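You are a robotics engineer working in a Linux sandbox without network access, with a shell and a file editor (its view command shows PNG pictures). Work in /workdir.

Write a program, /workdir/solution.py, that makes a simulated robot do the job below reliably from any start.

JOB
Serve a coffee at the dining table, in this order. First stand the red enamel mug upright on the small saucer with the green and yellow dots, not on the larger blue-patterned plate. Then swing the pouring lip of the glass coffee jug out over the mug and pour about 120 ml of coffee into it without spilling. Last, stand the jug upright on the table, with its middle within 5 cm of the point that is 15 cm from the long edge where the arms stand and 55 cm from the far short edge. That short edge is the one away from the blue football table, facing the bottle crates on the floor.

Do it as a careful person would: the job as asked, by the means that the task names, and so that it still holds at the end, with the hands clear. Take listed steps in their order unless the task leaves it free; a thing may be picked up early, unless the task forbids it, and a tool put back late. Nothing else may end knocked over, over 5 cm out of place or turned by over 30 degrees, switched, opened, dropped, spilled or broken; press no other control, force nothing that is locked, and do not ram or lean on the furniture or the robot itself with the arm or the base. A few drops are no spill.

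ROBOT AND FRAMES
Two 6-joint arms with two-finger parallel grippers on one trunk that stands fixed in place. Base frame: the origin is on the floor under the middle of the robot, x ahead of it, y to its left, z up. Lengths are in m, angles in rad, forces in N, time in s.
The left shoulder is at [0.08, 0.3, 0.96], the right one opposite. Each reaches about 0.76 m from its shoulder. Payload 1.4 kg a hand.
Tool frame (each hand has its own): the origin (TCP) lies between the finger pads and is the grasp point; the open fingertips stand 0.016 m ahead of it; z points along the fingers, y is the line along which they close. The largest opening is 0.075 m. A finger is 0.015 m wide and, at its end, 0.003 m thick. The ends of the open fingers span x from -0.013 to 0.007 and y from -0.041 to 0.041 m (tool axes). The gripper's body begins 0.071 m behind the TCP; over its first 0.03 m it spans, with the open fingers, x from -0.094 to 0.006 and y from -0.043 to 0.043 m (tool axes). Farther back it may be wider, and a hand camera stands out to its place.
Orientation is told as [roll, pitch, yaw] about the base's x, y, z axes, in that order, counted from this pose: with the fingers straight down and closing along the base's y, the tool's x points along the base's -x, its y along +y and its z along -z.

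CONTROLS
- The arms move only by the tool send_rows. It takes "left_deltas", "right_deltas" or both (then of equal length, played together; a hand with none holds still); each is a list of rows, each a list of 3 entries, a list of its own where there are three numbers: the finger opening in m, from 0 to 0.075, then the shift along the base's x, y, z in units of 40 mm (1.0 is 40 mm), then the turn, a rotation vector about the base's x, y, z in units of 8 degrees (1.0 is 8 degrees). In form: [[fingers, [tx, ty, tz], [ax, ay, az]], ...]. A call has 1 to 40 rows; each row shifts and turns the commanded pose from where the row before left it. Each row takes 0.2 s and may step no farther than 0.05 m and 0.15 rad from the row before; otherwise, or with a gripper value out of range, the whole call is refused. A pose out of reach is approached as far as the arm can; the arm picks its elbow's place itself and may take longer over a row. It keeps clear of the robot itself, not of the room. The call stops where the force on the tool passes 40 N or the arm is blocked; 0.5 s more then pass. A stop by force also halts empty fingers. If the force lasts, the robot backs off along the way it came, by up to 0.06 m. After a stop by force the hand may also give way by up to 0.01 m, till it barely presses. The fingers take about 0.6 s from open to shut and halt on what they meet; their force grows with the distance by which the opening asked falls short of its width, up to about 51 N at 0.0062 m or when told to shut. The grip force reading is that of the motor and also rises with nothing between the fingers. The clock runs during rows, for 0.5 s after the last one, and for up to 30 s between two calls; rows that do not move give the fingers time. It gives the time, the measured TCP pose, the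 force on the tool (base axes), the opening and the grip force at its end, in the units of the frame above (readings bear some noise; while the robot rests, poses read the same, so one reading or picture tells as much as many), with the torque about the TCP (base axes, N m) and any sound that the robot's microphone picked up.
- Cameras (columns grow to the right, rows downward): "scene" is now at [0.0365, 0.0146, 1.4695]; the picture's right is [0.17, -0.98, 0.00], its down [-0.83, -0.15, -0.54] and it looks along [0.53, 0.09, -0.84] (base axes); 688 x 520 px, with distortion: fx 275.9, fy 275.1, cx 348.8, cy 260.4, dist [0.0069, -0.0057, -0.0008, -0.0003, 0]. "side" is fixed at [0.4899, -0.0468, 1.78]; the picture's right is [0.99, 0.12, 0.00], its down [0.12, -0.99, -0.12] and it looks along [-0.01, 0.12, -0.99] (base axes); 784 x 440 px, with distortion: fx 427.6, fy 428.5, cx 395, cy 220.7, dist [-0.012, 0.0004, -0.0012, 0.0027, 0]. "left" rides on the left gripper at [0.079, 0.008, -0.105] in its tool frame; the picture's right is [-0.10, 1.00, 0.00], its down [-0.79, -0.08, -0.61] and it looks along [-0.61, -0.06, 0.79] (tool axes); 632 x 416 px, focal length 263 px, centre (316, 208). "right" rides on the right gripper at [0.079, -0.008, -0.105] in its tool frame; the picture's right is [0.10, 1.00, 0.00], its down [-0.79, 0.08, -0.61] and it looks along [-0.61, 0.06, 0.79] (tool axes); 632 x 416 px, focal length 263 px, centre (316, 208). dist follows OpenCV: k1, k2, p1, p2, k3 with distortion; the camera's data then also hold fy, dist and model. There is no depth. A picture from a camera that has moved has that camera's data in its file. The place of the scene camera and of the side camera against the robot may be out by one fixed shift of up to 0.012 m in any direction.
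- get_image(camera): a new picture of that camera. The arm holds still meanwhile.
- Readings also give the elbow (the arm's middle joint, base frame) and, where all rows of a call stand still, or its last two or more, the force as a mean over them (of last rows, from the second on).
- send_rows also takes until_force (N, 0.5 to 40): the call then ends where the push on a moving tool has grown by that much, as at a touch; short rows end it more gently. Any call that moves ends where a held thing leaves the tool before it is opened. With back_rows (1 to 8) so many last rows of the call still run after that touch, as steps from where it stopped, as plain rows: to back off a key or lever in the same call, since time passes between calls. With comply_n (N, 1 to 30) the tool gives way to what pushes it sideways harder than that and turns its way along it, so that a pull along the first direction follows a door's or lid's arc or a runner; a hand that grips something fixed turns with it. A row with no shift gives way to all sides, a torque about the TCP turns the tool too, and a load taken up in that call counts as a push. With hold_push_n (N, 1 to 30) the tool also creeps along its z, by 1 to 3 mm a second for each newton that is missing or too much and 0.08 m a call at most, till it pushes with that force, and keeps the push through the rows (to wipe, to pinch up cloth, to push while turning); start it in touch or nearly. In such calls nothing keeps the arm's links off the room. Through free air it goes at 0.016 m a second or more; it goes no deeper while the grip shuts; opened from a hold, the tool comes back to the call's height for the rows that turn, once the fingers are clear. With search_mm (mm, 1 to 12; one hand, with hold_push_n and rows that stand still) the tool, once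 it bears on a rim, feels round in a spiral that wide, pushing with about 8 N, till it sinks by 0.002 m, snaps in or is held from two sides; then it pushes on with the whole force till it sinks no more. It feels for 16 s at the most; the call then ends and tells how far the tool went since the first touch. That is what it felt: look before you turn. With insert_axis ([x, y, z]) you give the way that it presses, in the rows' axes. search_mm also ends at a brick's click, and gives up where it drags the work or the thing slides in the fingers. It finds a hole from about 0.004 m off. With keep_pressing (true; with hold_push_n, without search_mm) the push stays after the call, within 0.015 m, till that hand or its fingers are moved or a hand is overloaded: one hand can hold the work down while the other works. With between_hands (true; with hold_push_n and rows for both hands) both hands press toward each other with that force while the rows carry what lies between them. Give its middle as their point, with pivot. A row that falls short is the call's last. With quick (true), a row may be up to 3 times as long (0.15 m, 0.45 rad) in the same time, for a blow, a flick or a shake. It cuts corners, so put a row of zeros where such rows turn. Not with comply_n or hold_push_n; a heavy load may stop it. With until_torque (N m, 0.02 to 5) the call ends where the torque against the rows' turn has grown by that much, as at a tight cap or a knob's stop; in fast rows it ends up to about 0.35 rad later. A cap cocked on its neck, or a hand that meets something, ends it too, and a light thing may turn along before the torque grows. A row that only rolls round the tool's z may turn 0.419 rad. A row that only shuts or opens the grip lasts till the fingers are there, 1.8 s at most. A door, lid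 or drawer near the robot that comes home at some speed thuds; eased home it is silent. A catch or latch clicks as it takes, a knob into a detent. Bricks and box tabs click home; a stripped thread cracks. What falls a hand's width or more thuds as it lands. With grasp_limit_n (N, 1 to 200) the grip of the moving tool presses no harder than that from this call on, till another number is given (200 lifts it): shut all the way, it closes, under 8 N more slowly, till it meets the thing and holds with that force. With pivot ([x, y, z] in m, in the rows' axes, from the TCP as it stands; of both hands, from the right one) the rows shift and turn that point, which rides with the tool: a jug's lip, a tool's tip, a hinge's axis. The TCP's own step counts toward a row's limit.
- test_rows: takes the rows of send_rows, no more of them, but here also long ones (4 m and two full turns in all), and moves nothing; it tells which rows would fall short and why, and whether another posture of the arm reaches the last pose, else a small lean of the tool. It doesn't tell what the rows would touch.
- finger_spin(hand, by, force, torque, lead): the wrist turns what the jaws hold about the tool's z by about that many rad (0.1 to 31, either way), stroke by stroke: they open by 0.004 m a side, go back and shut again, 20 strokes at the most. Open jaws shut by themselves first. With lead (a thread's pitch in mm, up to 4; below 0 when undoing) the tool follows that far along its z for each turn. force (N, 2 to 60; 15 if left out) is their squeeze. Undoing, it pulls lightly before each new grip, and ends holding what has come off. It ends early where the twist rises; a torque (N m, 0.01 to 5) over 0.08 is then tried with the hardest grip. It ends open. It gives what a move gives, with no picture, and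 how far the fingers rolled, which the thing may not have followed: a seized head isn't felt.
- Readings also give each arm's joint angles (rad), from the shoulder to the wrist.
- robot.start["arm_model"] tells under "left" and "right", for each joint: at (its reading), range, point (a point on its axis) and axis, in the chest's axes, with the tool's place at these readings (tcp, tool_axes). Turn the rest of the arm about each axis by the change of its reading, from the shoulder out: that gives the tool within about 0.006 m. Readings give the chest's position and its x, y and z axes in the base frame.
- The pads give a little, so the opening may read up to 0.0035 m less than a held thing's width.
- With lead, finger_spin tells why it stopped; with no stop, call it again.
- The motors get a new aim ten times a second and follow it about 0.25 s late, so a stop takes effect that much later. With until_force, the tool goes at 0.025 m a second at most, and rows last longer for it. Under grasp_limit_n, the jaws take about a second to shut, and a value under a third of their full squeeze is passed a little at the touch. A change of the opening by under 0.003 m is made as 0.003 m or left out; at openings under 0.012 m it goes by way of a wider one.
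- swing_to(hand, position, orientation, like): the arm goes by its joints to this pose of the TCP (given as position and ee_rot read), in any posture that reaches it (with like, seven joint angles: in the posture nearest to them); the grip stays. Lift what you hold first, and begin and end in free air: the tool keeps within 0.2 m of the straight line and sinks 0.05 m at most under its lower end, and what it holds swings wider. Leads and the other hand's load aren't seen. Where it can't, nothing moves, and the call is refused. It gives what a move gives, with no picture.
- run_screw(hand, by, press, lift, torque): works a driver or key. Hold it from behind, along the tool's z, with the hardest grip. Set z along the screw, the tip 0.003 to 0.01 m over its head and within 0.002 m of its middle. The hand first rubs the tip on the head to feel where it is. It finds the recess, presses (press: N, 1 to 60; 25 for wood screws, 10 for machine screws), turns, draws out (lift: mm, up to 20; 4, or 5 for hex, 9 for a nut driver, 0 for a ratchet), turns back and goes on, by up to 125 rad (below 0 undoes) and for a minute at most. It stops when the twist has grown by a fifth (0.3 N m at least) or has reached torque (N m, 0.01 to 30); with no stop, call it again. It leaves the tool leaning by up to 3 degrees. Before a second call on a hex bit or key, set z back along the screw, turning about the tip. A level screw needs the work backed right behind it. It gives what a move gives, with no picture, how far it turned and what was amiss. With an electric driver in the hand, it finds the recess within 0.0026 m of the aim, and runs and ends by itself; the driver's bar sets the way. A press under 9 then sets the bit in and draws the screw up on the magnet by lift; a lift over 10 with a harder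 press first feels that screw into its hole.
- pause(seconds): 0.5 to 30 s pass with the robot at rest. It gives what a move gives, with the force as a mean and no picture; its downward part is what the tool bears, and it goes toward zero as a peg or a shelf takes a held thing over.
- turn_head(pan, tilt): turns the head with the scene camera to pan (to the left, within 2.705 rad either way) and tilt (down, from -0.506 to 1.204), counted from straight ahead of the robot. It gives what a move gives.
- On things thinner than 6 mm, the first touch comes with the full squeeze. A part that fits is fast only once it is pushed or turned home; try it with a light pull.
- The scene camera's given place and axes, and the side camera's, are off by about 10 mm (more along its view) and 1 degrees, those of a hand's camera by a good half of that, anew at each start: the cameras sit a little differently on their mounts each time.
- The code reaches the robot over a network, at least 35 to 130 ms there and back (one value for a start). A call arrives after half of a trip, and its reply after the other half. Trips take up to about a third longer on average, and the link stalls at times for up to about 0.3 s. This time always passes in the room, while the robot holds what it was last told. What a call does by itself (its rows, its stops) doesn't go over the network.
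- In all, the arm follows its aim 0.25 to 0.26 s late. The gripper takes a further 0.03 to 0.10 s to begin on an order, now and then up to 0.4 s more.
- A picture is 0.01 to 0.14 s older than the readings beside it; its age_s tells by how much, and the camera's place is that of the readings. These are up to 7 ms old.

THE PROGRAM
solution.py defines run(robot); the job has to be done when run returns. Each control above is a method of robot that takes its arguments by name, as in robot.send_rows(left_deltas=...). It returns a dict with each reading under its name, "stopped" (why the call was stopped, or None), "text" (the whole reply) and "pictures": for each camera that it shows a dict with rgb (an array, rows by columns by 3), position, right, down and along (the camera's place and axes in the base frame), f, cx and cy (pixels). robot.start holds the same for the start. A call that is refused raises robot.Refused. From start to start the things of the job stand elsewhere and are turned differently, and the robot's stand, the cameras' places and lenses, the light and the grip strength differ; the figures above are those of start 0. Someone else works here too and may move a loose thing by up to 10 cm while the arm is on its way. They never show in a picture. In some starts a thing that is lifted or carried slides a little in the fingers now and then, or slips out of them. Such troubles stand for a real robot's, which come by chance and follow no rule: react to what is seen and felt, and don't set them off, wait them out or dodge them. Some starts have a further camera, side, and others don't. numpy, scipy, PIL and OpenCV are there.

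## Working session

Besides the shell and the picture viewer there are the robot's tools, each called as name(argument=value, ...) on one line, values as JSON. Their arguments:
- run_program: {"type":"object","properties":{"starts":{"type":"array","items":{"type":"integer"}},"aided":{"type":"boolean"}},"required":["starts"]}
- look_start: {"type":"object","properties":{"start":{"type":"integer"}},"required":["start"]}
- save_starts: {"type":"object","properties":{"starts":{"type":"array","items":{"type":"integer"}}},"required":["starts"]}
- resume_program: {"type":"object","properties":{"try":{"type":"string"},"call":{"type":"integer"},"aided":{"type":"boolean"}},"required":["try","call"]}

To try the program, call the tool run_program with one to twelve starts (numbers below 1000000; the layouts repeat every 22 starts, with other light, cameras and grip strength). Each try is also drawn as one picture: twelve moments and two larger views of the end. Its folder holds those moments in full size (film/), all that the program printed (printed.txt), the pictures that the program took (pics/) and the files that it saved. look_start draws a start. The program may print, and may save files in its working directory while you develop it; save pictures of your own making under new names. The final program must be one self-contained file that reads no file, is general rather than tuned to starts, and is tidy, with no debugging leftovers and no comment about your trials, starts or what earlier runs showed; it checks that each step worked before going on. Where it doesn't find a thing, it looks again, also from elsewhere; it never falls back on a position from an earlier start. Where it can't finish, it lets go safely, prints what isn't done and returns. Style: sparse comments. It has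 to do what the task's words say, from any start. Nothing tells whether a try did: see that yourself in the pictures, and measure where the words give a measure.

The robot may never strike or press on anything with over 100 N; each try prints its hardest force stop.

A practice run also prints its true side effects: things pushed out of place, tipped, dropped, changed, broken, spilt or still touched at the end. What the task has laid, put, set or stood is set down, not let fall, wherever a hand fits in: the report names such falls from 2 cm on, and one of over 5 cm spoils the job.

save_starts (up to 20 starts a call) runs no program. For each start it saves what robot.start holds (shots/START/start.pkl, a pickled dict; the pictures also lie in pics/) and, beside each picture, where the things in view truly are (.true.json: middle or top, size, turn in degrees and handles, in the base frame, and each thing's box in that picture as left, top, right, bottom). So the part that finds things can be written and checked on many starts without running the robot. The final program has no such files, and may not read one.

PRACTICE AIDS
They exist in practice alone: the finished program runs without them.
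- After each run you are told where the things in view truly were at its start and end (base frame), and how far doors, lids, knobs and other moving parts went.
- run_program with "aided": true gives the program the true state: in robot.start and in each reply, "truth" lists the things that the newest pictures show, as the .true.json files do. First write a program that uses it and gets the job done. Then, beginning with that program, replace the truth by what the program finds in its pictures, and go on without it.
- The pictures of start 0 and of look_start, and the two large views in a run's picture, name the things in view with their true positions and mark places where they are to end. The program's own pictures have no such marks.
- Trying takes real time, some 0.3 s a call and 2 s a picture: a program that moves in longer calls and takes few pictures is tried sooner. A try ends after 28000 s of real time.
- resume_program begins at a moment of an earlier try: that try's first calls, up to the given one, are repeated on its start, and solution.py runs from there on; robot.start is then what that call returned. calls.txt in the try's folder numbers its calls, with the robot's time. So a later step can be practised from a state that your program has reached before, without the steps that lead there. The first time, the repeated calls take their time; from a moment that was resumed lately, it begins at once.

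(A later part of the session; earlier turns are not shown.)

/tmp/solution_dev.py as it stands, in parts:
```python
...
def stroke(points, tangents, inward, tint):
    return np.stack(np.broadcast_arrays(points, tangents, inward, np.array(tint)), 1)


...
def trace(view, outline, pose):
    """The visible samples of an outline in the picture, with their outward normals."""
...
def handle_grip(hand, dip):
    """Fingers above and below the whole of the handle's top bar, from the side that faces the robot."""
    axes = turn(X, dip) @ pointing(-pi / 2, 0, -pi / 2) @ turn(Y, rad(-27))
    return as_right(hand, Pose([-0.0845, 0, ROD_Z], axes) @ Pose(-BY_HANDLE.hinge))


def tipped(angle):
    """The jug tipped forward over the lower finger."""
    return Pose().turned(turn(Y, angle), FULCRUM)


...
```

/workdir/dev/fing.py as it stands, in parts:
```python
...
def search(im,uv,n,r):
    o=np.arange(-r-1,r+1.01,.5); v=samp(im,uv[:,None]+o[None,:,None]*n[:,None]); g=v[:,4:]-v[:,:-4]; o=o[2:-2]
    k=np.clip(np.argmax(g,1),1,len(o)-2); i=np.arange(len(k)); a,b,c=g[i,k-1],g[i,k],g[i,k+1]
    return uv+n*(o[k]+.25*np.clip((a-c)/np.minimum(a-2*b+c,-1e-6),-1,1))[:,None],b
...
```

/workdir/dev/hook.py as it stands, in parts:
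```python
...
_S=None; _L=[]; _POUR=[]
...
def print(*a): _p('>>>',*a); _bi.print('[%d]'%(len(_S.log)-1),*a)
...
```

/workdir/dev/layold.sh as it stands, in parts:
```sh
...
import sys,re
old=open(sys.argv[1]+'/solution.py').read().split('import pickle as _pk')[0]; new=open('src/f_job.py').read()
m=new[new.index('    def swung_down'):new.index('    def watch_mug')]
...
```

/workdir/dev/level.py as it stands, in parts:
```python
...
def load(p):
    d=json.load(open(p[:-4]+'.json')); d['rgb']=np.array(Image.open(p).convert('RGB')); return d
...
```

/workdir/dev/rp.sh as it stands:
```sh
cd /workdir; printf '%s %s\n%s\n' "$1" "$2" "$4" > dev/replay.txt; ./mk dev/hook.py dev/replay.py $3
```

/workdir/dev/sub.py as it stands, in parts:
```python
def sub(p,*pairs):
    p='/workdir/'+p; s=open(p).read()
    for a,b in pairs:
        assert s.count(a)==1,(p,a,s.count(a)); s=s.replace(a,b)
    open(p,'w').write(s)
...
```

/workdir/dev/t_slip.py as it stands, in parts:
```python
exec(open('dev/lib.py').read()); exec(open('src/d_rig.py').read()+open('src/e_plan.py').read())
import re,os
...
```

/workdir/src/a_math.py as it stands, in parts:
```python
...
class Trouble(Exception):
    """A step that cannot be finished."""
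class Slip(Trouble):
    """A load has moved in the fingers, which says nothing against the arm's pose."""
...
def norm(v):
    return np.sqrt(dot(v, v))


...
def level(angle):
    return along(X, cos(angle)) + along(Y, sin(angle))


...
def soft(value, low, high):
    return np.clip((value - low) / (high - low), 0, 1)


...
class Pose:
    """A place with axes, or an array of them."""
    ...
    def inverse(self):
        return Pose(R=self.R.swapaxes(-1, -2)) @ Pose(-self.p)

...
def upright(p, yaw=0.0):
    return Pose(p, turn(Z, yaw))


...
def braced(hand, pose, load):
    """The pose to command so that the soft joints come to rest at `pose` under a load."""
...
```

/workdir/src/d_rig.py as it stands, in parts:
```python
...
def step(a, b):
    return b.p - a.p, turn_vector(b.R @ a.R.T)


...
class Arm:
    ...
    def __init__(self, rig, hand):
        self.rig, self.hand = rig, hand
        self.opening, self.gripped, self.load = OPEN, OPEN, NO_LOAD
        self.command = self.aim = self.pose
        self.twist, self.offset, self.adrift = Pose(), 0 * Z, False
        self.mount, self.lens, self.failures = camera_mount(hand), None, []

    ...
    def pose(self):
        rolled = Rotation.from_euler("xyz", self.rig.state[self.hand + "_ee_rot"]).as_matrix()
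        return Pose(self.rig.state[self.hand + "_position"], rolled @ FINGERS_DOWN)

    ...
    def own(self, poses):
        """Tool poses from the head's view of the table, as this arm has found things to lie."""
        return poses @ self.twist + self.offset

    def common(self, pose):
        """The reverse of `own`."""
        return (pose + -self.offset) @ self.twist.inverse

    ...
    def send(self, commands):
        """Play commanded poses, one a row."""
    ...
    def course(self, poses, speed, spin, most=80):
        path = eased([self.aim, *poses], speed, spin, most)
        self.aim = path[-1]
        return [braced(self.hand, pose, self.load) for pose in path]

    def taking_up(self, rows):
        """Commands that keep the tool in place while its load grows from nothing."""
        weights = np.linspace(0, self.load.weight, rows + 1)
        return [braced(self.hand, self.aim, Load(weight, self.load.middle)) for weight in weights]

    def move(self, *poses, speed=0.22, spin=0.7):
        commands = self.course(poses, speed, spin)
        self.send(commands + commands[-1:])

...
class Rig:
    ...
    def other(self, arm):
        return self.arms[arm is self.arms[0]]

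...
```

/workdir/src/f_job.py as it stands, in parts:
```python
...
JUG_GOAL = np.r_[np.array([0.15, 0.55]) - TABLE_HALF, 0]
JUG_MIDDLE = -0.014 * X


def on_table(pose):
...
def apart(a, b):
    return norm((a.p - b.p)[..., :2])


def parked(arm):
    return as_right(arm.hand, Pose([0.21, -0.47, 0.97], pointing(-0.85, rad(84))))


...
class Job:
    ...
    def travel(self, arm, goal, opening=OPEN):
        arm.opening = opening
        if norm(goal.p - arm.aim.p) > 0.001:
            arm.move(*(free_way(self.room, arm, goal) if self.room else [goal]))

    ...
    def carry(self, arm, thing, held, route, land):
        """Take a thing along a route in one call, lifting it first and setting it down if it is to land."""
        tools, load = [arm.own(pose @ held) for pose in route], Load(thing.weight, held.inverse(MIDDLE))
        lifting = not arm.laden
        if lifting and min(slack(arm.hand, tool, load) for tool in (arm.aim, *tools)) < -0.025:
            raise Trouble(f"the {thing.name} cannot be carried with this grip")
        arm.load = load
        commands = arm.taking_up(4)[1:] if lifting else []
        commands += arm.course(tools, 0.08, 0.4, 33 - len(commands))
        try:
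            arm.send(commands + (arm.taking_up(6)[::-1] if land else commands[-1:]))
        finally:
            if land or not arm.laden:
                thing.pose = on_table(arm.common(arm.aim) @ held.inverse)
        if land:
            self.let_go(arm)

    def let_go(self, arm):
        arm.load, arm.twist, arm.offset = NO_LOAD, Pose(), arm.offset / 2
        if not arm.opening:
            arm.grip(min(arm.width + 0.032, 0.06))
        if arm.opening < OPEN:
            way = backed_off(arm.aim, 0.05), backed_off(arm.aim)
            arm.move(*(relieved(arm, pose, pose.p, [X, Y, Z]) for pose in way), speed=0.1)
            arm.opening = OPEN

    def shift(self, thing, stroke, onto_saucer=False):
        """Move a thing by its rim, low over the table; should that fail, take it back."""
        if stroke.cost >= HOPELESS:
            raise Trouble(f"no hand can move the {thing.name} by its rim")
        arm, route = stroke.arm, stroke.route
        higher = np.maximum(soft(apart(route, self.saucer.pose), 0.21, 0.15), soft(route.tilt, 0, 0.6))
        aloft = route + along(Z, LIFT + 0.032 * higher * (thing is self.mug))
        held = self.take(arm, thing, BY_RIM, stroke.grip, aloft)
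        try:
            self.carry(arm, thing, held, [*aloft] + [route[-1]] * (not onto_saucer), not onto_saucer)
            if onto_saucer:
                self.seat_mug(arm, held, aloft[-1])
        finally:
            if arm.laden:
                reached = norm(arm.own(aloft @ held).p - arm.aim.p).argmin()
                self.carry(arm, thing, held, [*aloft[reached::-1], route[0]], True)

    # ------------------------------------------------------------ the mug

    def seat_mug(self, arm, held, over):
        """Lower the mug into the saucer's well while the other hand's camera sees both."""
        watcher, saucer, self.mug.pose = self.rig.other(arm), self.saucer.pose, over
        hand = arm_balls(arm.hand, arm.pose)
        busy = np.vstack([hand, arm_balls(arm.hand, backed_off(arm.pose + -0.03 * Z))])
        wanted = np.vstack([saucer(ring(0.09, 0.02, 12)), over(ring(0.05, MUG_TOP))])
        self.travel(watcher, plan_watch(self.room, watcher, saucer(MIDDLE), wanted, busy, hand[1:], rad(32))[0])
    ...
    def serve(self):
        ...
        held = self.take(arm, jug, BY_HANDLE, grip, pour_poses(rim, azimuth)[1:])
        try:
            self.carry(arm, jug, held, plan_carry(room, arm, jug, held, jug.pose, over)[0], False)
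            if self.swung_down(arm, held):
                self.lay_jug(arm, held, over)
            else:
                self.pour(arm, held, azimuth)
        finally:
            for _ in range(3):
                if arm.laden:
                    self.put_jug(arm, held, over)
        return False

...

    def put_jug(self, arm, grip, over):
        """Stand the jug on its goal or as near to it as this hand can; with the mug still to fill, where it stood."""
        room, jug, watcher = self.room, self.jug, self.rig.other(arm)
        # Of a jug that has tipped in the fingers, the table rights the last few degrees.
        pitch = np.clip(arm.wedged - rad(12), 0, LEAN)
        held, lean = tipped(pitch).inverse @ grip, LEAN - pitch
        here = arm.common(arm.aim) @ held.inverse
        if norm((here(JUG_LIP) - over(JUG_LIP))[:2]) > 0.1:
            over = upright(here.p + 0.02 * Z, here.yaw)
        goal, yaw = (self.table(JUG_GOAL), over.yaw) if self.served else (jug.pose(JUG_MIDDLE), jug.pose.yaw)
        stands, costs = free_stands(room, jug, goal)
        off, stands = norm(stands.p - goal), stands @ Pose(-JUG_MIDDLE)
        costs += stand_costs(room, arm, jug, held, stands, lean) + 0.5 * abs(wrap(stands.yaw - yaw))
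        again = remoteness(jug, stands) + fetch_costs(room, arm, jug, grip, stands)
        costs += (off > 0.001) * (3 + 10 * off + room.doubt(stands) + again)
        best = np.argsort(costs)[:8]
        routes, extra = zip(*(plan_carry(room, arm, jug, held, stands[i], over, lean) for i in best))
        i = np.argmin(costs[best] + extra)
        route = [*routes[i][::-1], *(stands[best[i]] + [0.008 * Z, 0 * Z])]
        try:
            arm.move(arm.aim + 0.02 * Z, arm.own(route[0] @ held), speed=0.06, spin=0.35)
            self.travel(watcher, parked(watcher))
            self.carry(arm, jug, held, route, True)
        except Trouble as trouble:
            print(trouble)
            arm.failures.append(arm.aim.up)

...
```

resume_program(try="105_start222", call=77, aided=true)

```text
start 222: the program ran to its end; ended at 147 s after 6 calls; force stops 0; side effects: coffee maker jug is still touched; picture: runs/108_start222/film.png
truly, at the start (base frame, m): enamel mug middle [0.516, 0.253, 0.799], turned -177.0 degrees; painted saucer middle [0.576, -0.089, 0.772], turned -133.0 degrees; coffee jug middle [0.666, -0.274, 0.812], turned -89.0 degrees; dining table top [0.85, -0.15, 0.76], turned 0.0 degrees; four-six domino middle [0.573, -0.525, 0.765], turned 146.0 degrees; blue-rimmed glass middle [0.675, 0.47, 0.818], turned 10.0 degrees; six-six domino middle [0.652, -0.514, 0.765], turned -169.0 degrees; blank-one domino middle [0.578, -0.606, 0.765], turned -111.0 degrees; one-three domino middle [0.66, -0.598, 0.765], turned 95.0 degrees
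truly, at the end (base frame, m): enamel mug middle [0.559, -0.095, 0.807], turned -178.0 degrees; painted saucer middle [0.576, -0.089, 0.772], turned -133.0 degrees; coffee jug middle [0.577, -0.152, 1.026], turned -43.0 degrees; dining table top [0.85, -0.15, 0.76], turned 0.0 degrees; four-six domino middle [0.573, -0.525, 0.765], turned 146.0 degrees; six-six domino middle [0.652, -0.514, 0.765], turned -169.0 degrees
time: 142.3
left_position: [0.2109, 0.476, 0.9731]
left_ee_rot: [-0.002, -0.098, 0.845]
left_contact_force: [2.8, 2.4, 1.1]
left_ft_torque: [-0.01, 0.0, -0.01]
left_width: 0.0748
left_gripper_force: 0.0
left_joint angles: [-0.862, -0.075, 0.0, 1.913, 1.208, 1.567, -0.016]
left_elbow: [0.0599, 0.3001, 1.223]
right_position: [0.5252, -0.206, 1.0655]
right_ee_rot: [-1.761, -0.618, 1.505]
right_contact_force: [-3.2, -2.4, -3.7]
right_ft_torque: [-0.44, 0.3, 0.06]
right_width: 0.02
right_gripper_force: 59.6
right_joint angles: [0.478, 0.236, 0.0, 2.292, -1.152, 2.217, -1.063]
right_elbow: [0.132, -
142.3 [0.5252, -0.206, 1.0655] [-1.761, -0.618, 1.505] [0.478, 0.236, 0.0, 2.292, -1.152, 2.217, -1.063] 0.02 [-3.2, -2.4, -3.7] None []
    [0.574, -0.153, 1.022] 14 [0.946, 1.098]
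143.3 [0.5252, -0.206, 1.0655] [-1.761, -0.618, 1.505] [0.478, 0.236, 0.0, 2.292, -1.152, 2.217, -1.063] 0.02 [-3.3, -2.7, -5.4] None []
    [0.574, -0.153, 1.022] 14 [0.946, 1.098]
144.9 [0.5253, -0.2059, 1.0656] [-1.761, -0.618, 1.505] [0.478, 0.236, 0.0, 2.292, -1.152, 2.217, -1.063] 0.02 [-2.8, -2.4, -4.6] None []
    [0.574, -0.153, 1.022] 14 [0.946, 1.098]
145.9 [0.5253, -0.2059, 1.0656] [-1.761, -0.618, 1.506] [0.478, 0.236, 0.0, 2.292, -1.152, 2.217, -1.063] 0.02 [-2.8, -2.7, -4.9] None []
    [0.574, -0.153, 1.022] 14 [0.946, 1.098]
146.8 [0.5286, -0.2044, 1.0724] [-1.739, -0.606, 1.49] [0.478, 0.218, 0.0, 2.258, -1.079, 2.218, -1.063] 0.02 [-0.2, -0.7, -10.1] None []
    [0.577, -0.152, 1.026] 13 [0.952, 1.1]
142.3 [0.5252, -0.206, 1.0655] [-1.761, -0.618, 1.505] [0.478, 0.236, 0.0, 2.292, -1.152, 2.217, -1.063] 0.02 [-3.2, -2.4, -3.7] None []
    [0.577, -0.152, 1.026] 13 [0.952, 1.1]
```

resume_program(try="105_start222", call=76, aided=true)

```text
start 222: the program ran to its end; ended at 141 s after 6 calls; force stops 0; side effects: coffee maker jug is still touched; picture: runs/109_start222/film.png
truly, at the start (base frame, m): enamel mug middle [0.516, 0.253, 0.799], turned -177.0 degrees; painted saucer middle [0.576, -0.089, 0.772], turned -133.0 degrees; coffee jug middle [0.666, -0.274, 0.812], turned -89.0 degrees; dining table top [0.85, -0.15, 0.76], turned 0.0 degrees; four-six domino middle [0.573, -0.525, 0.765], turned 146.0 degrees; blue-rimmed glass middle [0.675, 0.47, 0.818], turned 10.0 degrees; six-six domino middle [0.652, -0.514, 0.765], turned -169.0 degrees; blank-one domino middle [0.578, -0.606, 0.765], turned -111.0 degrees; one-three domino middle [0.66, -0.598, 0.765], turned 95.0 degrees
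truly, at the end (base frame, m): enamel mug middle [0.559, -0.095, 0.807], turned -178.0 degrees; painted saucer middle [0.576, -0.089, 0.772], turned -133.0 degrees; coffee jug middle [0.576, -0.152, 1.026], turned -43.0 degrees; dining table top [0.85, -0.15, 0.76], turned 0.0 degrees; four-six domino middle [0.573, -0.525, 0.765], turned 146.0 degrees; six-six domino middle [0.652, -0.514, 0.765], turned -169.0 degrees; green chilli sauce bottle middle [0.913, 0.18, 0.837], turned -90.0 degrees
time: 136.3
left_position: [0.5958, 0.0707, 1.1126]
left_ee_rot: [0.978, -0.318, -2.435]
left_contact_force: [0.6, 0.8, -0.1]
left_ft_torque: [0.0, 0.02, 0.03]
left_width: 0.0748
left_gripper_force: 0.0
left_joint angles: [0.295, 0.565, 0.0, 0.92, 0.806, 0.935, -1.674]
left_elbow: [0.2149, 0.2531, 1.183]
right_position: [0.525, -0.2063, 1.0652]
right_ee_rot: [-1.761, -0.618, 1.505]
right_contact_force: [-3.6, -2.6, -3.7]
right_ft_torque: [-0.44, 0.3, 0.06]
right_width: 0.02
right_gripper_force: 59.6
right_joint angles: [0.478, 0.236, 0.0, 2.293, -1.152, 2.217, -1.063]
right_elbow: [0.132, -0.2
136.3 [0.525, -0.2063, 1.0652] [-1.761, -0.618, 1.505] [0.478, 0.236, 0.0, 2.293, -1.152, 2.217, -1.063] 0.02 [-3.6, -2.6, -3.7] None []
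    [0.574, -0.153, 1.022] 14 [0.946, 1.097]
137.3 [0.5251, -0.2062, 1.0653] [-1.761, -0.618, 1.505] [0.478, 0.236, 0.0, 2.293, -1.152, 2.217, -1.063] 0.02 [-3.6, -3.0, -5.5] None []
    [0.574, -0.153, 1.022] 14 [0.946, 1.098]
138.9 [0.5251, -0.2062, 1.0654] [-1.761, -0.618, 1.505] [0.478, 0.236, 0.0, 2.293, -1.152, 2.217, -1.063] 0.02 [-2.5, -2.8, -5.9] None []
    [0.574, -0.153, 1.022] 14 [0.946, 1.098]
139.8 [0.5251, -0.2061, 1.0654] [-1.761, -0.618, 1.505] [0.478, 0.236, 0.0, 2.293, -1.152, 2.217, -1.063] 0.02 [-2.3, -3.2, -4.1] None []
    [0.574, -0.153, 1.022] 14 [0.946, 1.098]
140.8 [0.528, -0.2048, 1.0724] [-1.737, -0.606, 1.491] [0.478, 0.216, 0.0, 2.26, -1.079, 2.218, -1.063] 0.02 [0.0, -0.4, -10.5] None []
    [0.576, -0.152, 1.026] 12 [0.952, 1.1]
136.3 [0.525, -0.2063, 1.0652] [-1.761, -0.618, 1.505] [0.478, 0.236, 0.0, 2.293, -1.152, 2.217, -1.063] 0.02 [-3.6, -2.6, -3.7] None []
    [0.576, -0.152, 1.026] 12 [0.952, 1.1]
```

```bash
cd /workdir && ls -a runs/105_start222 runs/109_start222; cat runs/109_start222/calls.txt | tail; grep -l "blocked" runs/*/printed.txt; grep -l "fell short" runs/*/printed.txt
```

```text
runs/105_start222:
.
..
calls.txt
film
film.png
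pics
printed.txt
solution.py

runs/109_start222:
.
..
calls.txt
film
film.png
pics
printed.txt
solution.py
73 125.2 s send_rows
74 131.3 s send_rows
75 133.9 s send_rows
76 136.3 s send_rows
77 137.3 s pause
78 138.9 s pause
79 139.8 s send_rows
80 140.8 s send_rows
81 140.9 s get_image
82 140.9 s get_image
runs/008_start1/printed.txt
runs/009_start1/printed.txt
runs/011_start1/printed.txt
runs/012_start1/printed.txt
runs/013_start1/printed.txt
runs/014_start1/printed.txt
runs/022_start1/printed.txt
runs/082_start149/printed.txt
runs/083_start149/printed.txt
runs/105_start222/printed.txt
runs/053_start24/printed.txt
runs/055_start33/printed.txt
runs/060_start39/printed.txt
runs/065_start67/printed.txt
runs/067_start86/printed.txt
runs/069_start88/printed.txt
runs/069_start89/printed.txt
runs/069_start92/printed.txt
runs/071_start109/printed.txt
runs/072_start109/printed.txt
runs/075_start151/printed.txt
runs/092_start271210/printed.txt
runs/103_start149/printed.txt
runs/105_start222/printed.txt
```

```bash
cd /workdir && cat > solution.py <<'E'
def show(r):
    print(r['time'],r['right_position'],r['right_ee_rot'],r['right_joint angles'],r['right_width'],r['right_contact_force'],r['stopped'],[ (k,r[k]) for k in r if 'reach' in k])
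    for t in r.get('truth',[]):
        if 'jug' in t['name']: print('   ',t['centre'],t['tilt'],t['foot_top_z'])
def run(robot):
    s=robot.start
    show(s)
    show(robot.pause(seconds=0.5))
    show(robot.pause(seconds=1.0))
E
```

```text
(no output)
```

resume_program(try="105_start222", call=75, aided=true)

```text
start 222: the program ran to its end; ended at 137 s after 2 calls; force stops 0; side effects: coffee maker jug is still touched; picture: runs/110_start222/film.png
truly, at the start (base frame, m): enamel mug middle [0.516, 0.253, 0.799], turned -177.0 degrees; painted saucer middle [0.576, -0.089, 0.772], turned -133.0 degrees; coffee jug middle [0.666, -0.274, 0.812], turned -89.0 degrees; dining table top [0.85, -0.15, 0.76], turned 0.0 degrees; four-six domino middle [0.573, -0.525, 0.765], turned 146.0 degrees; blue-rimmed glass middle [0.675, 0.47, 0.818], turned 10.0 degrees; six-six domino middle [0.652, -0.514, 0.765], turned -169.0 degrees; blank-one domino middle [0.578, -0.606, 0.765], turned -111.0 degrees; one-three domino middle [0.66, -0.598, 0.765], turned 95.0 degrees
truly, at the end (base frame, m): enamel mug middle [0.559, -0.095, 0.807], turned -178.0 degrees; painted saucer middle [0.576, -0.089, 0.772], turned -133.0 degrees; coffee jug middle [0.535, -0.17, 0.919], turned -40.0 degrees; dining table top [0.85, -0.15, 0.76], turned 0.0 degrees; four-six domino middle [0.573, -0.525, 0.765], turned 146.0 degrees; six-six domino middle [0.652, -0.514, 0.765], turned -169.0 degrees; blank-two domino middle [0.735, -0.518, 0.765], turned 143.0 degrees; blank-one domino middle [0.578, -0.606, 0.765], turned -111.0 degrees; green chilli sauce bottle middle [0.913, 0.18, 0.837], turned -90.0 degrees; one-three domino middle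 [0.66, -0.598, 0.765], turned 95.0 degrees
133.9 [0.5037, -0.2165, 0.9793] [-1.405, -0.384, 1.349] [0.475, 0.227, 0.0, 2.391, -0.857, 2.196, -1.07] 0.02 [0.3, 0.3, -1.6] stopped in row 6 (right hand): the arm was blocked; the commanded pose is now the measured one []
    [0.535, -0.17, 0.919] 9 [0.853, 0.985]
135.0 [0.5037, -0.2165, 0.9793] [-1.405, -0.384, 1.349] [0.475, 0.227, 0.0, 2.391, -0.857, 2.197, -1.07] 0.02 [-0.1, 0.6, -3.8] None []
    [0.535, -0.17, 0.919] 9 [0.853, 0.985]
136.6 [0.5037, -0.2165, 0.9792] [-1.405, -0.384, 1.349] [0.475, 0.227, 0.0, 2.391, -0.857, 2.197, -1.07] 0.02 [0.1, 0.1, -3.8] None []
    [0.535, -0.17, 0.919] 9 [0.853, 0.985]
```

resume_program(try="105_start222", call=74, aided=true)

```text
start 222: the program ran to its end; ended at 134 s after 2 calls; force stops 0; side effects: coffee maker jug is still touched; picture: runs/111_start222/film.png
truly, at the start (base frame, m): enamel mug middle [0.516, 0.253, 0.799], turned -177.0 degrees; painted saucer middle [0.576, -0.089, 0.772], turned -133.0 degrees; coffee jug middle [0.666, -0.274, 0.812], turned -89.0 degrees; dining table top [0.85, -0.15, 0.76], turned 0.0 degrees; four-six domino middle [0.573, -0.525, 0.765], turned 146.0 degrees; blue-rimmed glass middle [0.675, 0.47, 0.818], turned 10.0 degrees; six-six domino middle [0.652, -0.514, 0.765], turned -169.0 degrees; blank-one domino middle [0.578, -0.606, 0.765], turned -111.0 degrees; one-three domino middle [0.66, -0.598, 0.765], turned 95.0 degrees
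truly, at the end (base frame, m): enamel mug middle [0.559, -0.095, 0.807], turned -178.0 degrees; painted saucer middle [0.576, -0.089, 0.772], turned -133.0 degrees; coffee jug middle [0.548, -0.163, 0.96], turned -41.0 degrees; dining table top [0.85, -0.15, 0.76], turned 0.0 degrees; four-six domino middle [0.573, -0.525, 0.765], turned 146.0 degrees; six-six domino middle [0.652, -0.514, 0.765], turned -169.0 degrees; blank-two domino middle [0.735, -0.518, 0.765], turned 143.0 degrees; green chilli sauce bottle middle [0.913, 0.18, 0.837], turned -90.0 degrees
131.3 [0.5108, -0.2131, 1.015] [-1.503, -0.504, 1.379] [0.475, 0.185, 0.0, 2.354, -0.894, 2.203, -1.023] 0.02 [0.9, 0.0, -7.8] None []
    [0.548, -0.163, 0.96] 1 [0.907, 1.014]
132.4 [0.5108, -0.213, 1.0151] [-1.503, -0.504, 1.379] [0.475, 0.185, 0.0, 2.354, -0.894, 2.203, -1.023] 0.02 [1.0, 0.4, -8.9] None []
    [0.548, -0.163, 0.96] 1 [0.907, 1.014]
133.9 [0.5108, -0.213, 1.0152] [-1.503, -0.504, 1.379] [0.475, 0.185, 0.0, 2.354, -0.894, 2.203, -1.023] 0.02 [1.2, -0.1, -8.7] None []
    [0.548, -0.163, 0.96] 1 [0.907, 1.014]
```

```bash
cd /workdir && cat > solution.py <<'E'
def show(r):
    print(r['time'],[(h,r[h+'_position'],r[h+'_width']) for h in ('left','right')],r['stopped'])
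    for t in r.get('truth',[]):
        if 'mug' in t['name'] or 'saucer' in t['name']: print('   ',t['name'],t['centre'],t['tilt'],t['yaw'],t['foot_top_z'])
def run(robot):
    s=robot.start
    show(s)
    for c in ('left','right','scene'): r=robot.get_image(camera=c)
    show({**s,**r})
E
cat src/c_things.py | head -150
```

```text
# ---------------------------------------------------------------- the things
# Each has its origin under its middle. The mug's handle points along x, the jug's along -x.

TABLE_Z = 0.76
TABLE_AHEAD = np.array([0.82, -0.05, TABLE_Z])
TABLE_HALF, TABLE_LEG = np.array([0.42, 0.72]), np.array([0.335, 0.63])
MUG_RIM, MUG_TOP, MUG_BORE, MUG_FLOOR = 0.0394, 0.0783, 0.0365, 0.004
JUG_LIP = np.array([0.046, 0, 0.105])
SEAT, MIDDLE = 0.008 * Z, 0.04 * Z
ROD, ROD_Z, ROD_END = 0.0072, 0.0945, -0.1019


def mug_body(eye):
    facing, wall, below = heading(eye), line(0.012 * Z, 0.06 * Z, 8), eye[2] < 0.02
    return np.vstack([tube(*arc(MUG_RIM, MUG_TOP, facing, 1.5 if below else pi, 36), 0.0022, eye, DARK),
                      tube(*wall, np.interp(wall[0][:, 2], [0.01, 0.07], [0.0368, 0.0397]), eye, RED),
                      stroke(*arc(0.0376, 0.002, facing + pi * below, 1.0, 14), Z, RED)])


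def mug_handle(eye):
    corners = [(0.048, 0, 0.0615), (0.069, 0, 0.058), (0.072, 0, 0.036), (0.05, 0, 0.022)]
    return np.vstack([tube(*line(a, b, 4), 0.004, eye, RED) for a, b in zip(corners, corners[1:])])


def saucer_body(eye):
    return np.vstack([hoop(0.078, 0.0225, 0, pi, 48, -1, COOL), tube(*arc(0.0475, 0.009, 0, pi, 12), 0.001, eye, DARK)])


def jug_belly(eye):
    wall = line(0.01 * Z, 0.04 * Z, 5)
    return np.vstack([tube(*wall, np.interp(wall[0][:, 2], [0.01, 0.04], [0.0488, 0.0559]), eye, DARK),
                      stroke(*arc(0.0457, 0.003, heading(eye), 0.9, 10), Z, DARK)])


def jug_body(eye):
    """The far side of the band shows only from above."""
    facing, out = heading(eye), np.hypot(*eye[:2])
    near = np.arccos(min(0.0502 / out, 1)) - 0.25
    far = [stroke(*arc(0.0502, 0.0863, facing + pi, 1.0, 12), Z, BLACK),
           stroke(*arc(0.0511, 0.1011, facing + pi, 1.2, 16), -Z, BLACK)]
    return np.vstack([stroke(*arc(0.0502, 0.0863, facing, near, 16), Z, BLACK),
                      stroke(*arc(0.0502, 0.1013, facing, near, 16), -Z, BLACK),
                      tube(*line(0.0863 * Z, 0.1013 * Z, 2), 0.0502, eye, BLACK), jug_belly(eye),
                      *(far if eye[2] > 0.1 + 0.35 * out else [])])


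def jug_mouth(eye):
    """The jug tipped toward the eye: its band mirrors the table then, all but the top face."""
    facing = heading(eye)
    return np.vstack([hoop(0.0509, 0.1013, facing, pi, 48, -1, GREY),
                      hoop(0.0472, 0.1013, facing + pi, 1.4, 14, 1, GREY),
                      hoop(0.0445, 0.105, facing / 2, 0.8, 10, -1, DIM),
                      stroke(*arc(0.0502, 0.0863, facing + pi, 1.0, 10), Z, DARK), jug_belly(eye)])


def jug_handle(eye):
    x, z = ROD_END + 0.016, ROD_Z - 0.016
    points, tangents = (part[:, [0, 2, 1]] for part in arc(0.016, 0, 0.75 * pi, pi / 4, 4))
    return np.vstack([tube(*line((-0.056, 0, ROD_Z), (x, 0, ROD_Z), 6), ROD, eye, BLACK),
                      tube(points + [x, 0, z], tangents, ROD, eye, BLACK),
                      tube(*line((ROD_END, 0, z), (ROD_END, 0, 0.029), 8), ROD, eye, BLACK)])


# Likenesses take the logarithms of red, green and blue, less those of the table's wood.
def like_wood(r, g, b):
    return soft(abs(g - 0.55 * r - 0.45 * b), 0.06, 0.015) * soft(abs(r - b), 0.7, 0.4) * soft(r, -0.9, -0.5)


def like_enamel(r, g, b):
    return soft(r - 1.5 * g + 0.5 * b, 0.2, 0.45)


def like_china(r, g, b):
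    return soft(b - r, 0.2, 0.4) * soft(b, 0.3, 0.55)


def like_dots(r, g, b):
    return soft(g - 0.45 * r - 0.55 * b, 0.02, 0.1) * soft(g, -0.2, 0.1)


def like_coffee(r, g, b):
    return soft(r, -0.3, -0.8) * soft(r - g, 0.15, 0.0)


class Thing:
    """What a thing looks like, the balls that hold it (body first), and where it was last seen.

    Its wall is pinched at the radius and height `pinch`, where it leans inward by `lean`.
    """
    handle, pose, plain = None, None, 0.5

    def outline(self, eye):
        return np.vstack([self.body(eye), self.handle(eye)]) if self.handle else self.body(eye)


class Mug(Thing):
    name, body, handle = "mug", staticmethod(mug_body), staticmethod(mug_handle)
    weight, pinch, lean = 1.8, (0.038, 0.064), rad(-2)
    balls = np.array([[0, 0, 0.025, 0.045], [0, 0, 0.058, 0.045], [0.055, 0, 0.042, 0.028]])
    probes = [(like_enamel, np.vstack([ring(0.028, 0.012), ring(0.028, 0.04), ring(0.025, 0.07)]), 1.0),
              (like_enamel, ring(0.085, 0.04, 12), -1.0)]


class Saucer(Thing):
    name, body, plain = "saucer", staticmethod(saucer_body), 0.38
    balls = np.array([[*point, 0.025] for point in ring(0.058, 0.005, 10)])
    probes = [(like_china, ring(0.062, 0.016, 16), 0.6), (like_china, ring(0.095, 0.02, 16), -0.8),
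              (like_dots, np.vstack([ring(0.012, 0.008, 6), ring(0.024, 0.008), ring(0.037, 0.008, 11)]), 0.6)]


class Jug(Thing):
    name, body, handle = "jug", staticmethod(jug_body), staticmethod(jug_handle)
    weight, pinch, lean, plain = 8.2, (0.048, 0.088), rad(13), 0.42
    balls = np.array([[0, 0, 0.04, 0.058], [0, 0, 0.075, 0.058], [-0.085, 0, 0.088, 0.026], [-0.1, 0, 0.045, 0.02]])
    probes = [(like_coffee, np.vstack([ring(0.04, 0.012), ring(0.03, 0.03), ring(0.05, 0.094, 12)]), 1.0),
              (like_coffee, ring(0.1, 0.05, 12), -1.0)]


def top_grid(pitch):
    x, y = (np.arange(pitch - half, half, pitch) for half in TABLE_HALF)
    return np.stack(np.broadcast_arrays(x[:, None], y, 0.0), -1).reshape(-1, 3)


def tones(view, table):
    logs, spots = np.log(view.rgb + 8), view.project(table(top_grid(0.03)))
    if view.shows(spots).sum() < 10:
        return np.zeros((3,) + logs.shape[:2], np.float32)
    return np.moveaxis(logs - np.median(view.colours(spots[view.shows(spots)], logs), 0), -1, 0)


def probe(view, image, points):
    pixels = view.project(points)
    return view.colours(pixels, image) * view.shows(pixels)


def step_strength(inner, outer):
    """How plainly wood gives way to something else, at each of several distances from an edge."""
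    return soft(norm(inner - outer), 0.2, 1.2).min(0)


def rough_table(view, tone, wood, colour):
    """The top's direction from its planks; its place from its edges and its two near legs."""
    r, g, b = tone
    cells = np.stack(np.broadcast_arrays(*np.ogrid[-0.7:0.7:0.005, -1.3:1.3:0.005], 0.0), -1)
    middle = cells[70:210, 160:360] + TABLE_AHEAD
    slope = np.gradient(view.colours(view.project(middle), g))
    doubled = (slope[0] + 1j * slope[1]) ** 2 * cv2.erode(probe(view, wood, middle), np.ones((3, 3)))
    frame = upright(TABLE_AHEAD, np.angle((doubled / (abs(doubled) + 0.001)).sum()) / 2)
```

resume_program(try="105_start221", call=27, aided=true)

```text
start 221: the program ran to its end; ended at 35 s after 3 calls; force stops 0; side effects: plato was pushed out of place; pocillo is still touched; picture: runs/112_start221/film.png
truly, at the start (base frame, m): enamel mug middle [0.534, 0.272, 0.799], turned 64.0 degrees; painted saucer middle [0.551, 0.085, 0.772], turned -96.0 degrees; coffee jug middle [0.558, -0.121, 0.812], turned -1.0 degrees; dining table top [0.9, -0.05, 0.76], turned 0.0 degrees; four-six domino middle [0.623, -0.425, 0.765], turned 146.0 degrees; blank-one domino middle [0.628, -0.506, 0.765], turned -111.0 degrees; six-six domino middle [0.702, -0.414, 0.765], turned -169.0 degrees; one-three domino middle [0.71, -0.498, 0.765], turned 95.0 degrees; one-two domino middle [0.636, -0.586, 0.765], turned 72.0 degrees; green chilli sauce bottle middle [0.781, 0.28, 0.837], turned -90.0 degrees; blank-two domino middle [0.785, -0.418, 0.765], turned 143.0 degrees; blue-rimmed glass middle [0.725, 0.57, 0.818], turned 10.0 degrees; two-five domino middle [0.713, -0.583, 0.765], turned 116.0 degrees; two-six domino middle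 [0.625, -0.668, 0.765], turned 58.0 degrees
truly, at the end (base frame, m): enamel mug middle [0.57, 0.116, 0.827], turned -6.0 degrees; painted saucer middle [0.551, 0.011, 0.772], turned -102.0 degrees; coffee jug middle [0.558, -0.148, 0.812], turned 6.0 degrees; dining table top [0.9, -0.05, 0.76], turned 0.0 degrees; palm basket middle [0.781, 0.05, 0.796], turned 0.0 degrees; tostada middle [0.781, 0.05, 0.783], turned 180.0 degrees; tostada middle [0.781, 0.05, 0.779], turned 0.0 degrees; tostada middle [0.781, 0.05, 0.775], turned 36.0 degrees; tostada middle [0.781, 0.05, 0.771], turned -144.0 degrees; green chilli sauce bottle middle [0.781, 0.28, 0.837], turned -90.0 degrees; citronella candle middle [0.9, 0.4, 0.802], turned 0.0 degrees
34.6 [('left', [0.5505, 0.142, 0.8824], 0.0021), ('right', [0.2109, -0.4697, 0.9708], 0.0749)] None
    enamel mug [0.57, 0.116, 0.827] 15 -6.0 [0.774, 0.88]
    painted saucer [0.551, 0.011, 0.772] 0 -102.0 [0.76, 0.784]
34.6 [('left', [0.5505, 0.142, 0.8824], 0.0021), ('right', [0.2109, -0.4697, 0.9708], 0.0749)] None
    enamel mug [0.57, 0.116, 0.827] 15 -6.0 [0.774, 0.88]
    painted saucer [0.551, 0.011, 0.772] 0 -102.0 [0.76, 0.784]
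```

```bash
cd /workdir && python - <<'E'
import glob,re
rows=[]
for f in sorted(glob.glob('runs/*/trace.txt')):
    n=int(f.split('/')[1][:3])
    if n<45: continue
    L=open(f).read().split('\n')
    for i,l in enumerate(L):
        m=re.search(r'took mug (\w+) w ([\d.]+)',l)
        if m:
            nx=[x for x in L[i+1:i+4]]
            c=re.search(r'carried \w+ w ([\d.]+)',nx[0]) if nx else None
            if c and float(c.group(1))<0.02:
                rows.append((float(c.group(1))-float(m.group(2)),float(m.group(2)),f.split('/')[1],nx[1][:90] if len(nx)>1 else ''))
rows.sort()
print(len(rows))
for r in rows[:25]+rows[-6:]: print('%.4f %.4f'%r[:2],r[2],r[3])
E
```

```text
234
-0.0048 0.0068 076_start167 [29 44s]   see mug q0.53 [ 21   0 -23] y-1 t8.2
-0.0047 0.0067 075_start147 [32 44s]   see mug q0.59 [  1  10 -35] y7 t7.6
-0.0043 0.0063 062_start49 [247 431s]   see mug q0.83 [  3   3 -18] y-5 t3.7
-0.0041 0.0067 065_start71 [29 40s]   see mug q0.79 [9 2 5] y0 t2.3
-0.0039 0.0061 096_start43 [31 47s]   see mug q0.62 [12 23 -6] y0 t3.8
-0.0039 0.0062 075_start146 [29 40s]   see mug q0.59 [13  5 -8] y2 t1.3
-0.0039 0.0068 093_start271210 [27 39s]   see mug q0.57 [ 14  12 -23] y1 t5.8
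-0.0038 0.0057 064_start57 [34 51s]   see mug q0.58 [  5  10 -15] y0 t2.6
-0.0034 0.0053 064_start55 [32 45s]   see mug q0.65 [  2   9 -15] y0 t1.9
-0.0031 0.0074 073_start123 [35 57s]   see mug q0.37 [22 11 -2] y-3 t17.9
-0.0031 0.0063 106_start221 [30 40s]   see mug q0.81 [  6   5 -18] y-4 t3.0
-0.0030 0.0054 096_start109 [37 68s]   see mug q0.76 [ 19  18 -16] y0 t4.0
-0.0027 0.0063 061_start41 [39 62s]   see mug q0.76 [  6  -8 -15] y-1 t4.4
-0.0027 0.0066 063_start13 [48 84s]   see mug q0.72 [  7   0 -26] y-1 t6.7
-0.0026 0.0065 061_start43 [32 47s]   see mug q0.55 [ 2 21  6] y-1 t4.6
-0.0024 0.0087 074_start135 [34 58s]   see mug q0.73 [12 -1 -9] y0 t4.5
-0.0022 0.0086 053_start24 [34 52s]   see mug q0.57 [ 21 -20   3] y1 t16.2
-0.0018 0.0060 075_start151 [31 43s]   see mug q0.59 [  9 -13  -1] y1 t11.9
-0.0018 0.0074 055_start40 [41 62s]   see mug q0.71 [  3  -1 -18] y0 t1.8
-0.0017 0.0081 075_start149 [36 59s]   see mug q0.67 [ 6 -2 19] y0 t6.3
-0.0017 0.0081 103_start149 [36 59s]   see mug q0.67 [ 6 -2 19] y0 t6.3
-0.0015 0.0085 075_start156 [29 41s]   see mug q0.61 [23 -7  2] y0 t11.8
-0.0015 0.0069 076_start165 [29 40s]   see mug q0.76 [  9   3 -13] y0 t2.9
-0.0014 0.0067 074_start141 [30 42s]   see mug q0.77 [5 5 1] y0 t3.1
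-0.0013 0.0061 074_start142 [30 42s]   see mug q0.54 [  2   6 -12] y0 t4.3
0.0000 0.0076 097_start186 [32 45s]   see mug q0.54 [-4  3 -7] y0 t0.6
0.0000 0.0081 098_start200 [30 42s]   see mug q0.70 [14 -1  3] y0 t5.8
0.0000 0.0081 100_start200 [30 42s]   see mug q0.70 [14 -1  3] y0 t5.8
0.0000 0.0081 101_start200 [30 42s]   see mug q0.70 [14 -1  3] y0 t5.8
0.0000 0.0084 060_start32 [34 54s]   see mug q0.55 [ -1   1 -12] y1 t0.3
0.0000 0.0088 096_start86 [31 44s]   see mug q0.61 [ 4 -8  7] y0 t1.4
```

View /workdir/runs/112_start221/film.png

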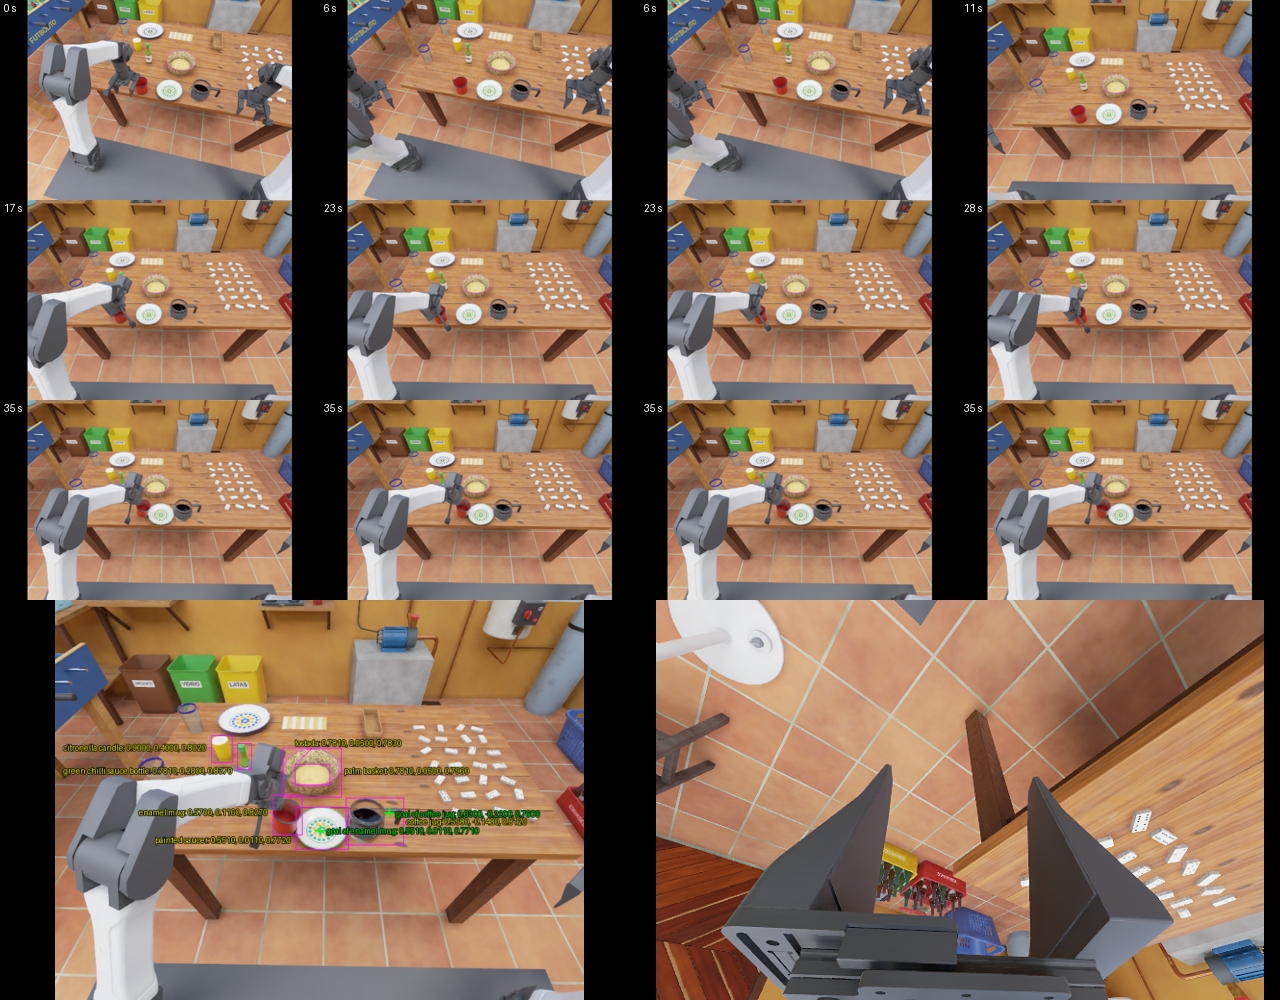

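```bash
cd /workdir && cp -r src old/src13_pre 2>/dev/null; ./mk && python - <<'E'
import numpy as np
exec(open('solution.py').read())
np.set_printoptions(precision=3,suppress=True)
def P(p,r): return Pose(p,Rotation.from_euler('xyz',r).as_matrix()@FINGERS_DOWN)
before=P([0.5108,-0.2131,1.015],[-1.503,-0.504,1.379]); after=P([0.5037,-0.2165,0.9793],[-1.405,-0.384,1.349])
held=handle_grip('right',rad(8))
for k in (0.5,0.6,0.7,0.8,1):
    c=braced('right',after,Load(k*8.2,held.inverse(MIDDLE)))
    s,t=step(before,c); print(k,s*1e3,np.degrees(t))
c=braced('right',before,Load(8.2,held.inverse(MIDDLE))); print(norm(c.p-before.p))
E
cat dev/sub.py
```

```text
0.5 [-0.791 -0.392 -4.256] [-1.69  -0.042  0.283]
0.6 [0.145 0.043 2.12 ] [-0.887 -1.324  0.21 ]
0.7 [0.971 0.422 8.519] [-0.084 -2.606  0.139]
0.8 [ 1.687  0.744 14.939] [ 0.721 -3.886  0.072]
1 [ 2.787  1.22  27.826] [ 2.335 -6.447 -0.052]
0.06742088319935624
def sub(p,*pairs):
    p='/workdir/'+p; s=open(p).read()
    for a,b in pairs:
        assert s.count(a)==1,(p,a,s.count(a)); s=s.replace(a,b)
    open(p,'w').write(s)
def cut(p,a,b,new):
    p='/workdir/'+p; s=open(p).read(); i=s.index(a); j=s.index(b,i+1) if b else len(s)
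    open(p,'w').write(s[:i]+new+s[j:])
```

```bash
cd /workdir && python - <<'E'
exec(open('dev/sub.py').read())
sub('src/d_rig.py',
('''                self.command = self.aim = self.pose
                raise Trouble(f"the {self.hand} arm stopped: {reply['stopped']}")''',
'''                # A blocked arm sinks from where it stopped, under as much of its load as friction does not bear.
                borne = 0.6 * self.load.weight * (self.laden and "blocked" in reply["stopped"])
                self.command, self.aim = braced(self.hand, self.pose, Load(borne, self.load.middle)), self.pose
                raise Trouble(f"the {self.hand} arm stopped: {reply['stopped']}")'''))
sub('src/f_job.py',
('''        arm, route = stroke.arm, stroke.route
        higher = np.maximum(soft(apart(route, self.saucer.pose), 0.21, 0.15), soft(route.tilt, 0, 0.6))
''','''        arm, route, to_saucer = stroke.arm, stroke.route, apart(stroke.route, self.saucer.pose)
        higher = np.maximum(soft(to_saucer, 0.21, 0.15), soft(route.tilt, 0, 0.6))
'''),
('''            self.carry(arm, thing, held, [*aloft] + [route[-1]] * (not onto_saucer), not onto_saucer)
            if onto_saucer:
                self.seat_mug(arm, held, aloft[-1])
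''','''            if onto_saucer:
                edge = max(np.sum(to_saucer > 0.13) - 1, 0)
                self.carry(arm, thing, held, aloft[:edge + 1], False)
                # A mug that has slid hangs by its bead, and would catch the saucer's edge.
                held += SLIDE * (arm.gripped - arm.width > 0.002)
                self.carry(arm, thing, held, aloft[edge:], False)
                self.seat_mug(arm, held, aloft[-1])
            else:
                self.carry(arm, thing, held, [*aloft, route[-1]], True)
'''),
('''JUG_MIDDLE = -0.014 * X
''','''JUG_MIDDLE = -0.014 * X
SLIDE = 0.018 * Z
'''),
('''            for _ in range(3):
                if arm.laden:
                    self.put_jug(arm, held, over)
''','''            for lean in (LEAN, LEAN / 2, 0):
                if arm.laden:
                    self.put_jug(arm, held, over, lean)
'''),
('def put_jug(self, arm, grip, over):','def put_jug(self, arm, grip, over, lean):'),
('tipped(pitch).inverse @ grip, LEAN - pitch','tipped(pitch).inverse @ grip, max(lean - pitch, 0)'),
('''            arm.move(arm.aim + 0.02 * Z, arm.own(route[0] @ held), speed=0.06, spin=0.35)
            self.travel(watcher, parked(watcher))
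''','''            if here.up @ level(here.yaw) > sin(READY_TILT - rad(8)):
                arm.move(arm.aim + 0.02 * Z, arm.own(route[0] @ held), speed=0.06, spin=0.35)
            self.travel(watcher, parked(watcher))
'''),
('''    def let_go(self, arm):
''','''    def lower(self, arm):
        """Set down where it is a load that could not be taken anywhere."""
        if arm.laden:
            height = arm.common(arm.aim)(arm.load.middle)[2] - MIDDLE[2] - TABLE_Z
            arm.send(arm.course([arm.aim + -height * Z], 0.08, 0.4) + arm.taking_up(6)[::-1])

    def let_go(self, arm):
'''),
('''            try:
                self.let_go(arm)
            except Trouble as further:
                print(further)
''','''            for release in (self.lower, self.let_go):
                try:
                    release(arm)
                except Trouble as further:
                    print(further)
'''))
E
./mk dev/hook.py; awk 'length>120' src/*.py; python -c "
exec(open('solution.py').read())"
```

```text
(no output)
```

```bash
cd /workdir && grep -l "load has slipped" runs/0[89]*/trace.txt runs/10*/trace.txt; for f in runs/09[6-8]*/trace.txt; do grep -B4 "load has slipped" $f | cut -c1-170 | sed "s|^|$(echo $f | cut -d/ -f2) |"; done; diff old/src12/f_job.py old/src11/f_job.py | head -60; ls old
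```

```text
runs/098_start195/trace.txt
098_start195 [51 80s]   see jug q0.48 [ 0 -1  1] y2 t1.1
098_start195 [51 80s] took jug right w 0.0151 off [ 2  3 -2] [ 5. -1. -1.] offset [  4 -18  -3]
098_start195 [52 88s] carried right w 0.027 err [3 1 3] [ 1. -0.  0.] gap 58 F [3.4, -0.5, -6.2]
098_start195 [58 114s] carried right w 0.0546 err [ 1  1 -6] [ 0.  0. -0.] gap 6 F [2.2, -1.0, -2.5]
098_start195 [58 114s] >>> the load has slipped in the right hand
47c47
<         self.depths, self.poured, self.served, self.surveyed, self.toppled = [], 0.0, False, False, False
---
>         self.depths, self.poured, self.served, self.surveyed = [], 0.0, False, False
258,261c258
<             if self.swung_down(arm, held):
<                 self.lay_jug(arm, held, over)
<             else:
<                 self.pour(arm, held, azimuth)
---
>             self.pour(arm, held, azimuth)
268,285d264
<     def swung_down(self, arm, held):
<         """Whether the jug has come to hang by the handle's long bar, which relieves the wrist at the same opening."""
<         if step(arm.pose, arm.aim)[1] @ (arm.aim @ held.inverse).R[:, 1] < rad(5) or arm.wedged > rad(10):
<             return False
<         view = arm.look()
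<         return fit_near(view, jug_handle, view.hand @ held.inverse, JUST_GRIPPED).quality < 0.26
< 
<     def lay_jug(self, arm, held, over):
<         """Such a jug cannot be stood up. Lay it with its handle leaning inward, lest it roll off the table."""
<         print("the jug has swung down in the fingers")
<         self.toppled, arm.load = True, Load(self.jug.weight / 2, 0 * Z)
<         stands, costs = free_stands(self.room, self.jug, self.jug.pose.p)
<         lying = stands @ leaned(held, 0, rad(45)) + 0.03 * Z
<         costs += 9 * apart(stands, self.jug.pose) + abs(wrap(stands.yaw - over.yaw))
<         costs += sum(strain(slack(arm.hand, arm.own(lying @ held) + rise * Z) / 0.2) for rise in (0, 0.1))
<         self.carry(arm, self.jug, held, lying[costs.argmin()] + [0.1 * Z, 0 * Z], True)
<         self.travel(arm, parked(arm))
< 
404c383
<             if self.surveyed or self.toppled or self.setbacks > 9:
---
>             if self.surveyed or self.setbacks > 9:
sol024.py
sol030.py
solution_090.py
src1
src10
src11
src12
src13_pre
src2
src3
src4
src5
src6
src7
src8
src9
```

```bash
cd /workdir && cat > dev/t222.py <<'E'

import textwrap as _tw
_src=open('/workdir/old/src12/f_job.py').read()
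_i=_src.index('    def shift(self'); _j=_src.index('    # ------------------------------------------------------------ the mug')
_ns={}; exec(_tw.dedent(_src[_i:_j]),globals(),_ns)
_new_shift,_new_pour=Job.shift,Job.pour
Job.shift=_ns['shift']
def _pour(self,arm,held,az):
    Job.shift,Job.pour=_new_shift,_new_pour
    rp=_S._r; rp._n=0; real=rp._r
    self.rig.state.update(real.start)
    w=self.rig.other(arm); w.command=w.aim=w.pose
    blocked=bool(real.start['stopped'])
    arm.aim=arm.pose; arm.command=braced(arm.hand,arm.pose,Load((0.6 if blocked else 0.95)*arm.load.weight,arm.load.middle))
    self.jug.pose=upright([0.66,-0.385,0.76],self.jug.pose.yaw)
    raise Slip('test')
Job.pour=_pour
E
dev/rp.sh runs/106_start222 76 dev/t222.py; tail -3 solution.py
```

```text
    self.jug.pose=upright([0.66,-0.385,0.76],self.jug.pose.yaw)
    raise Slip('test')
Job.pour=_pour
```

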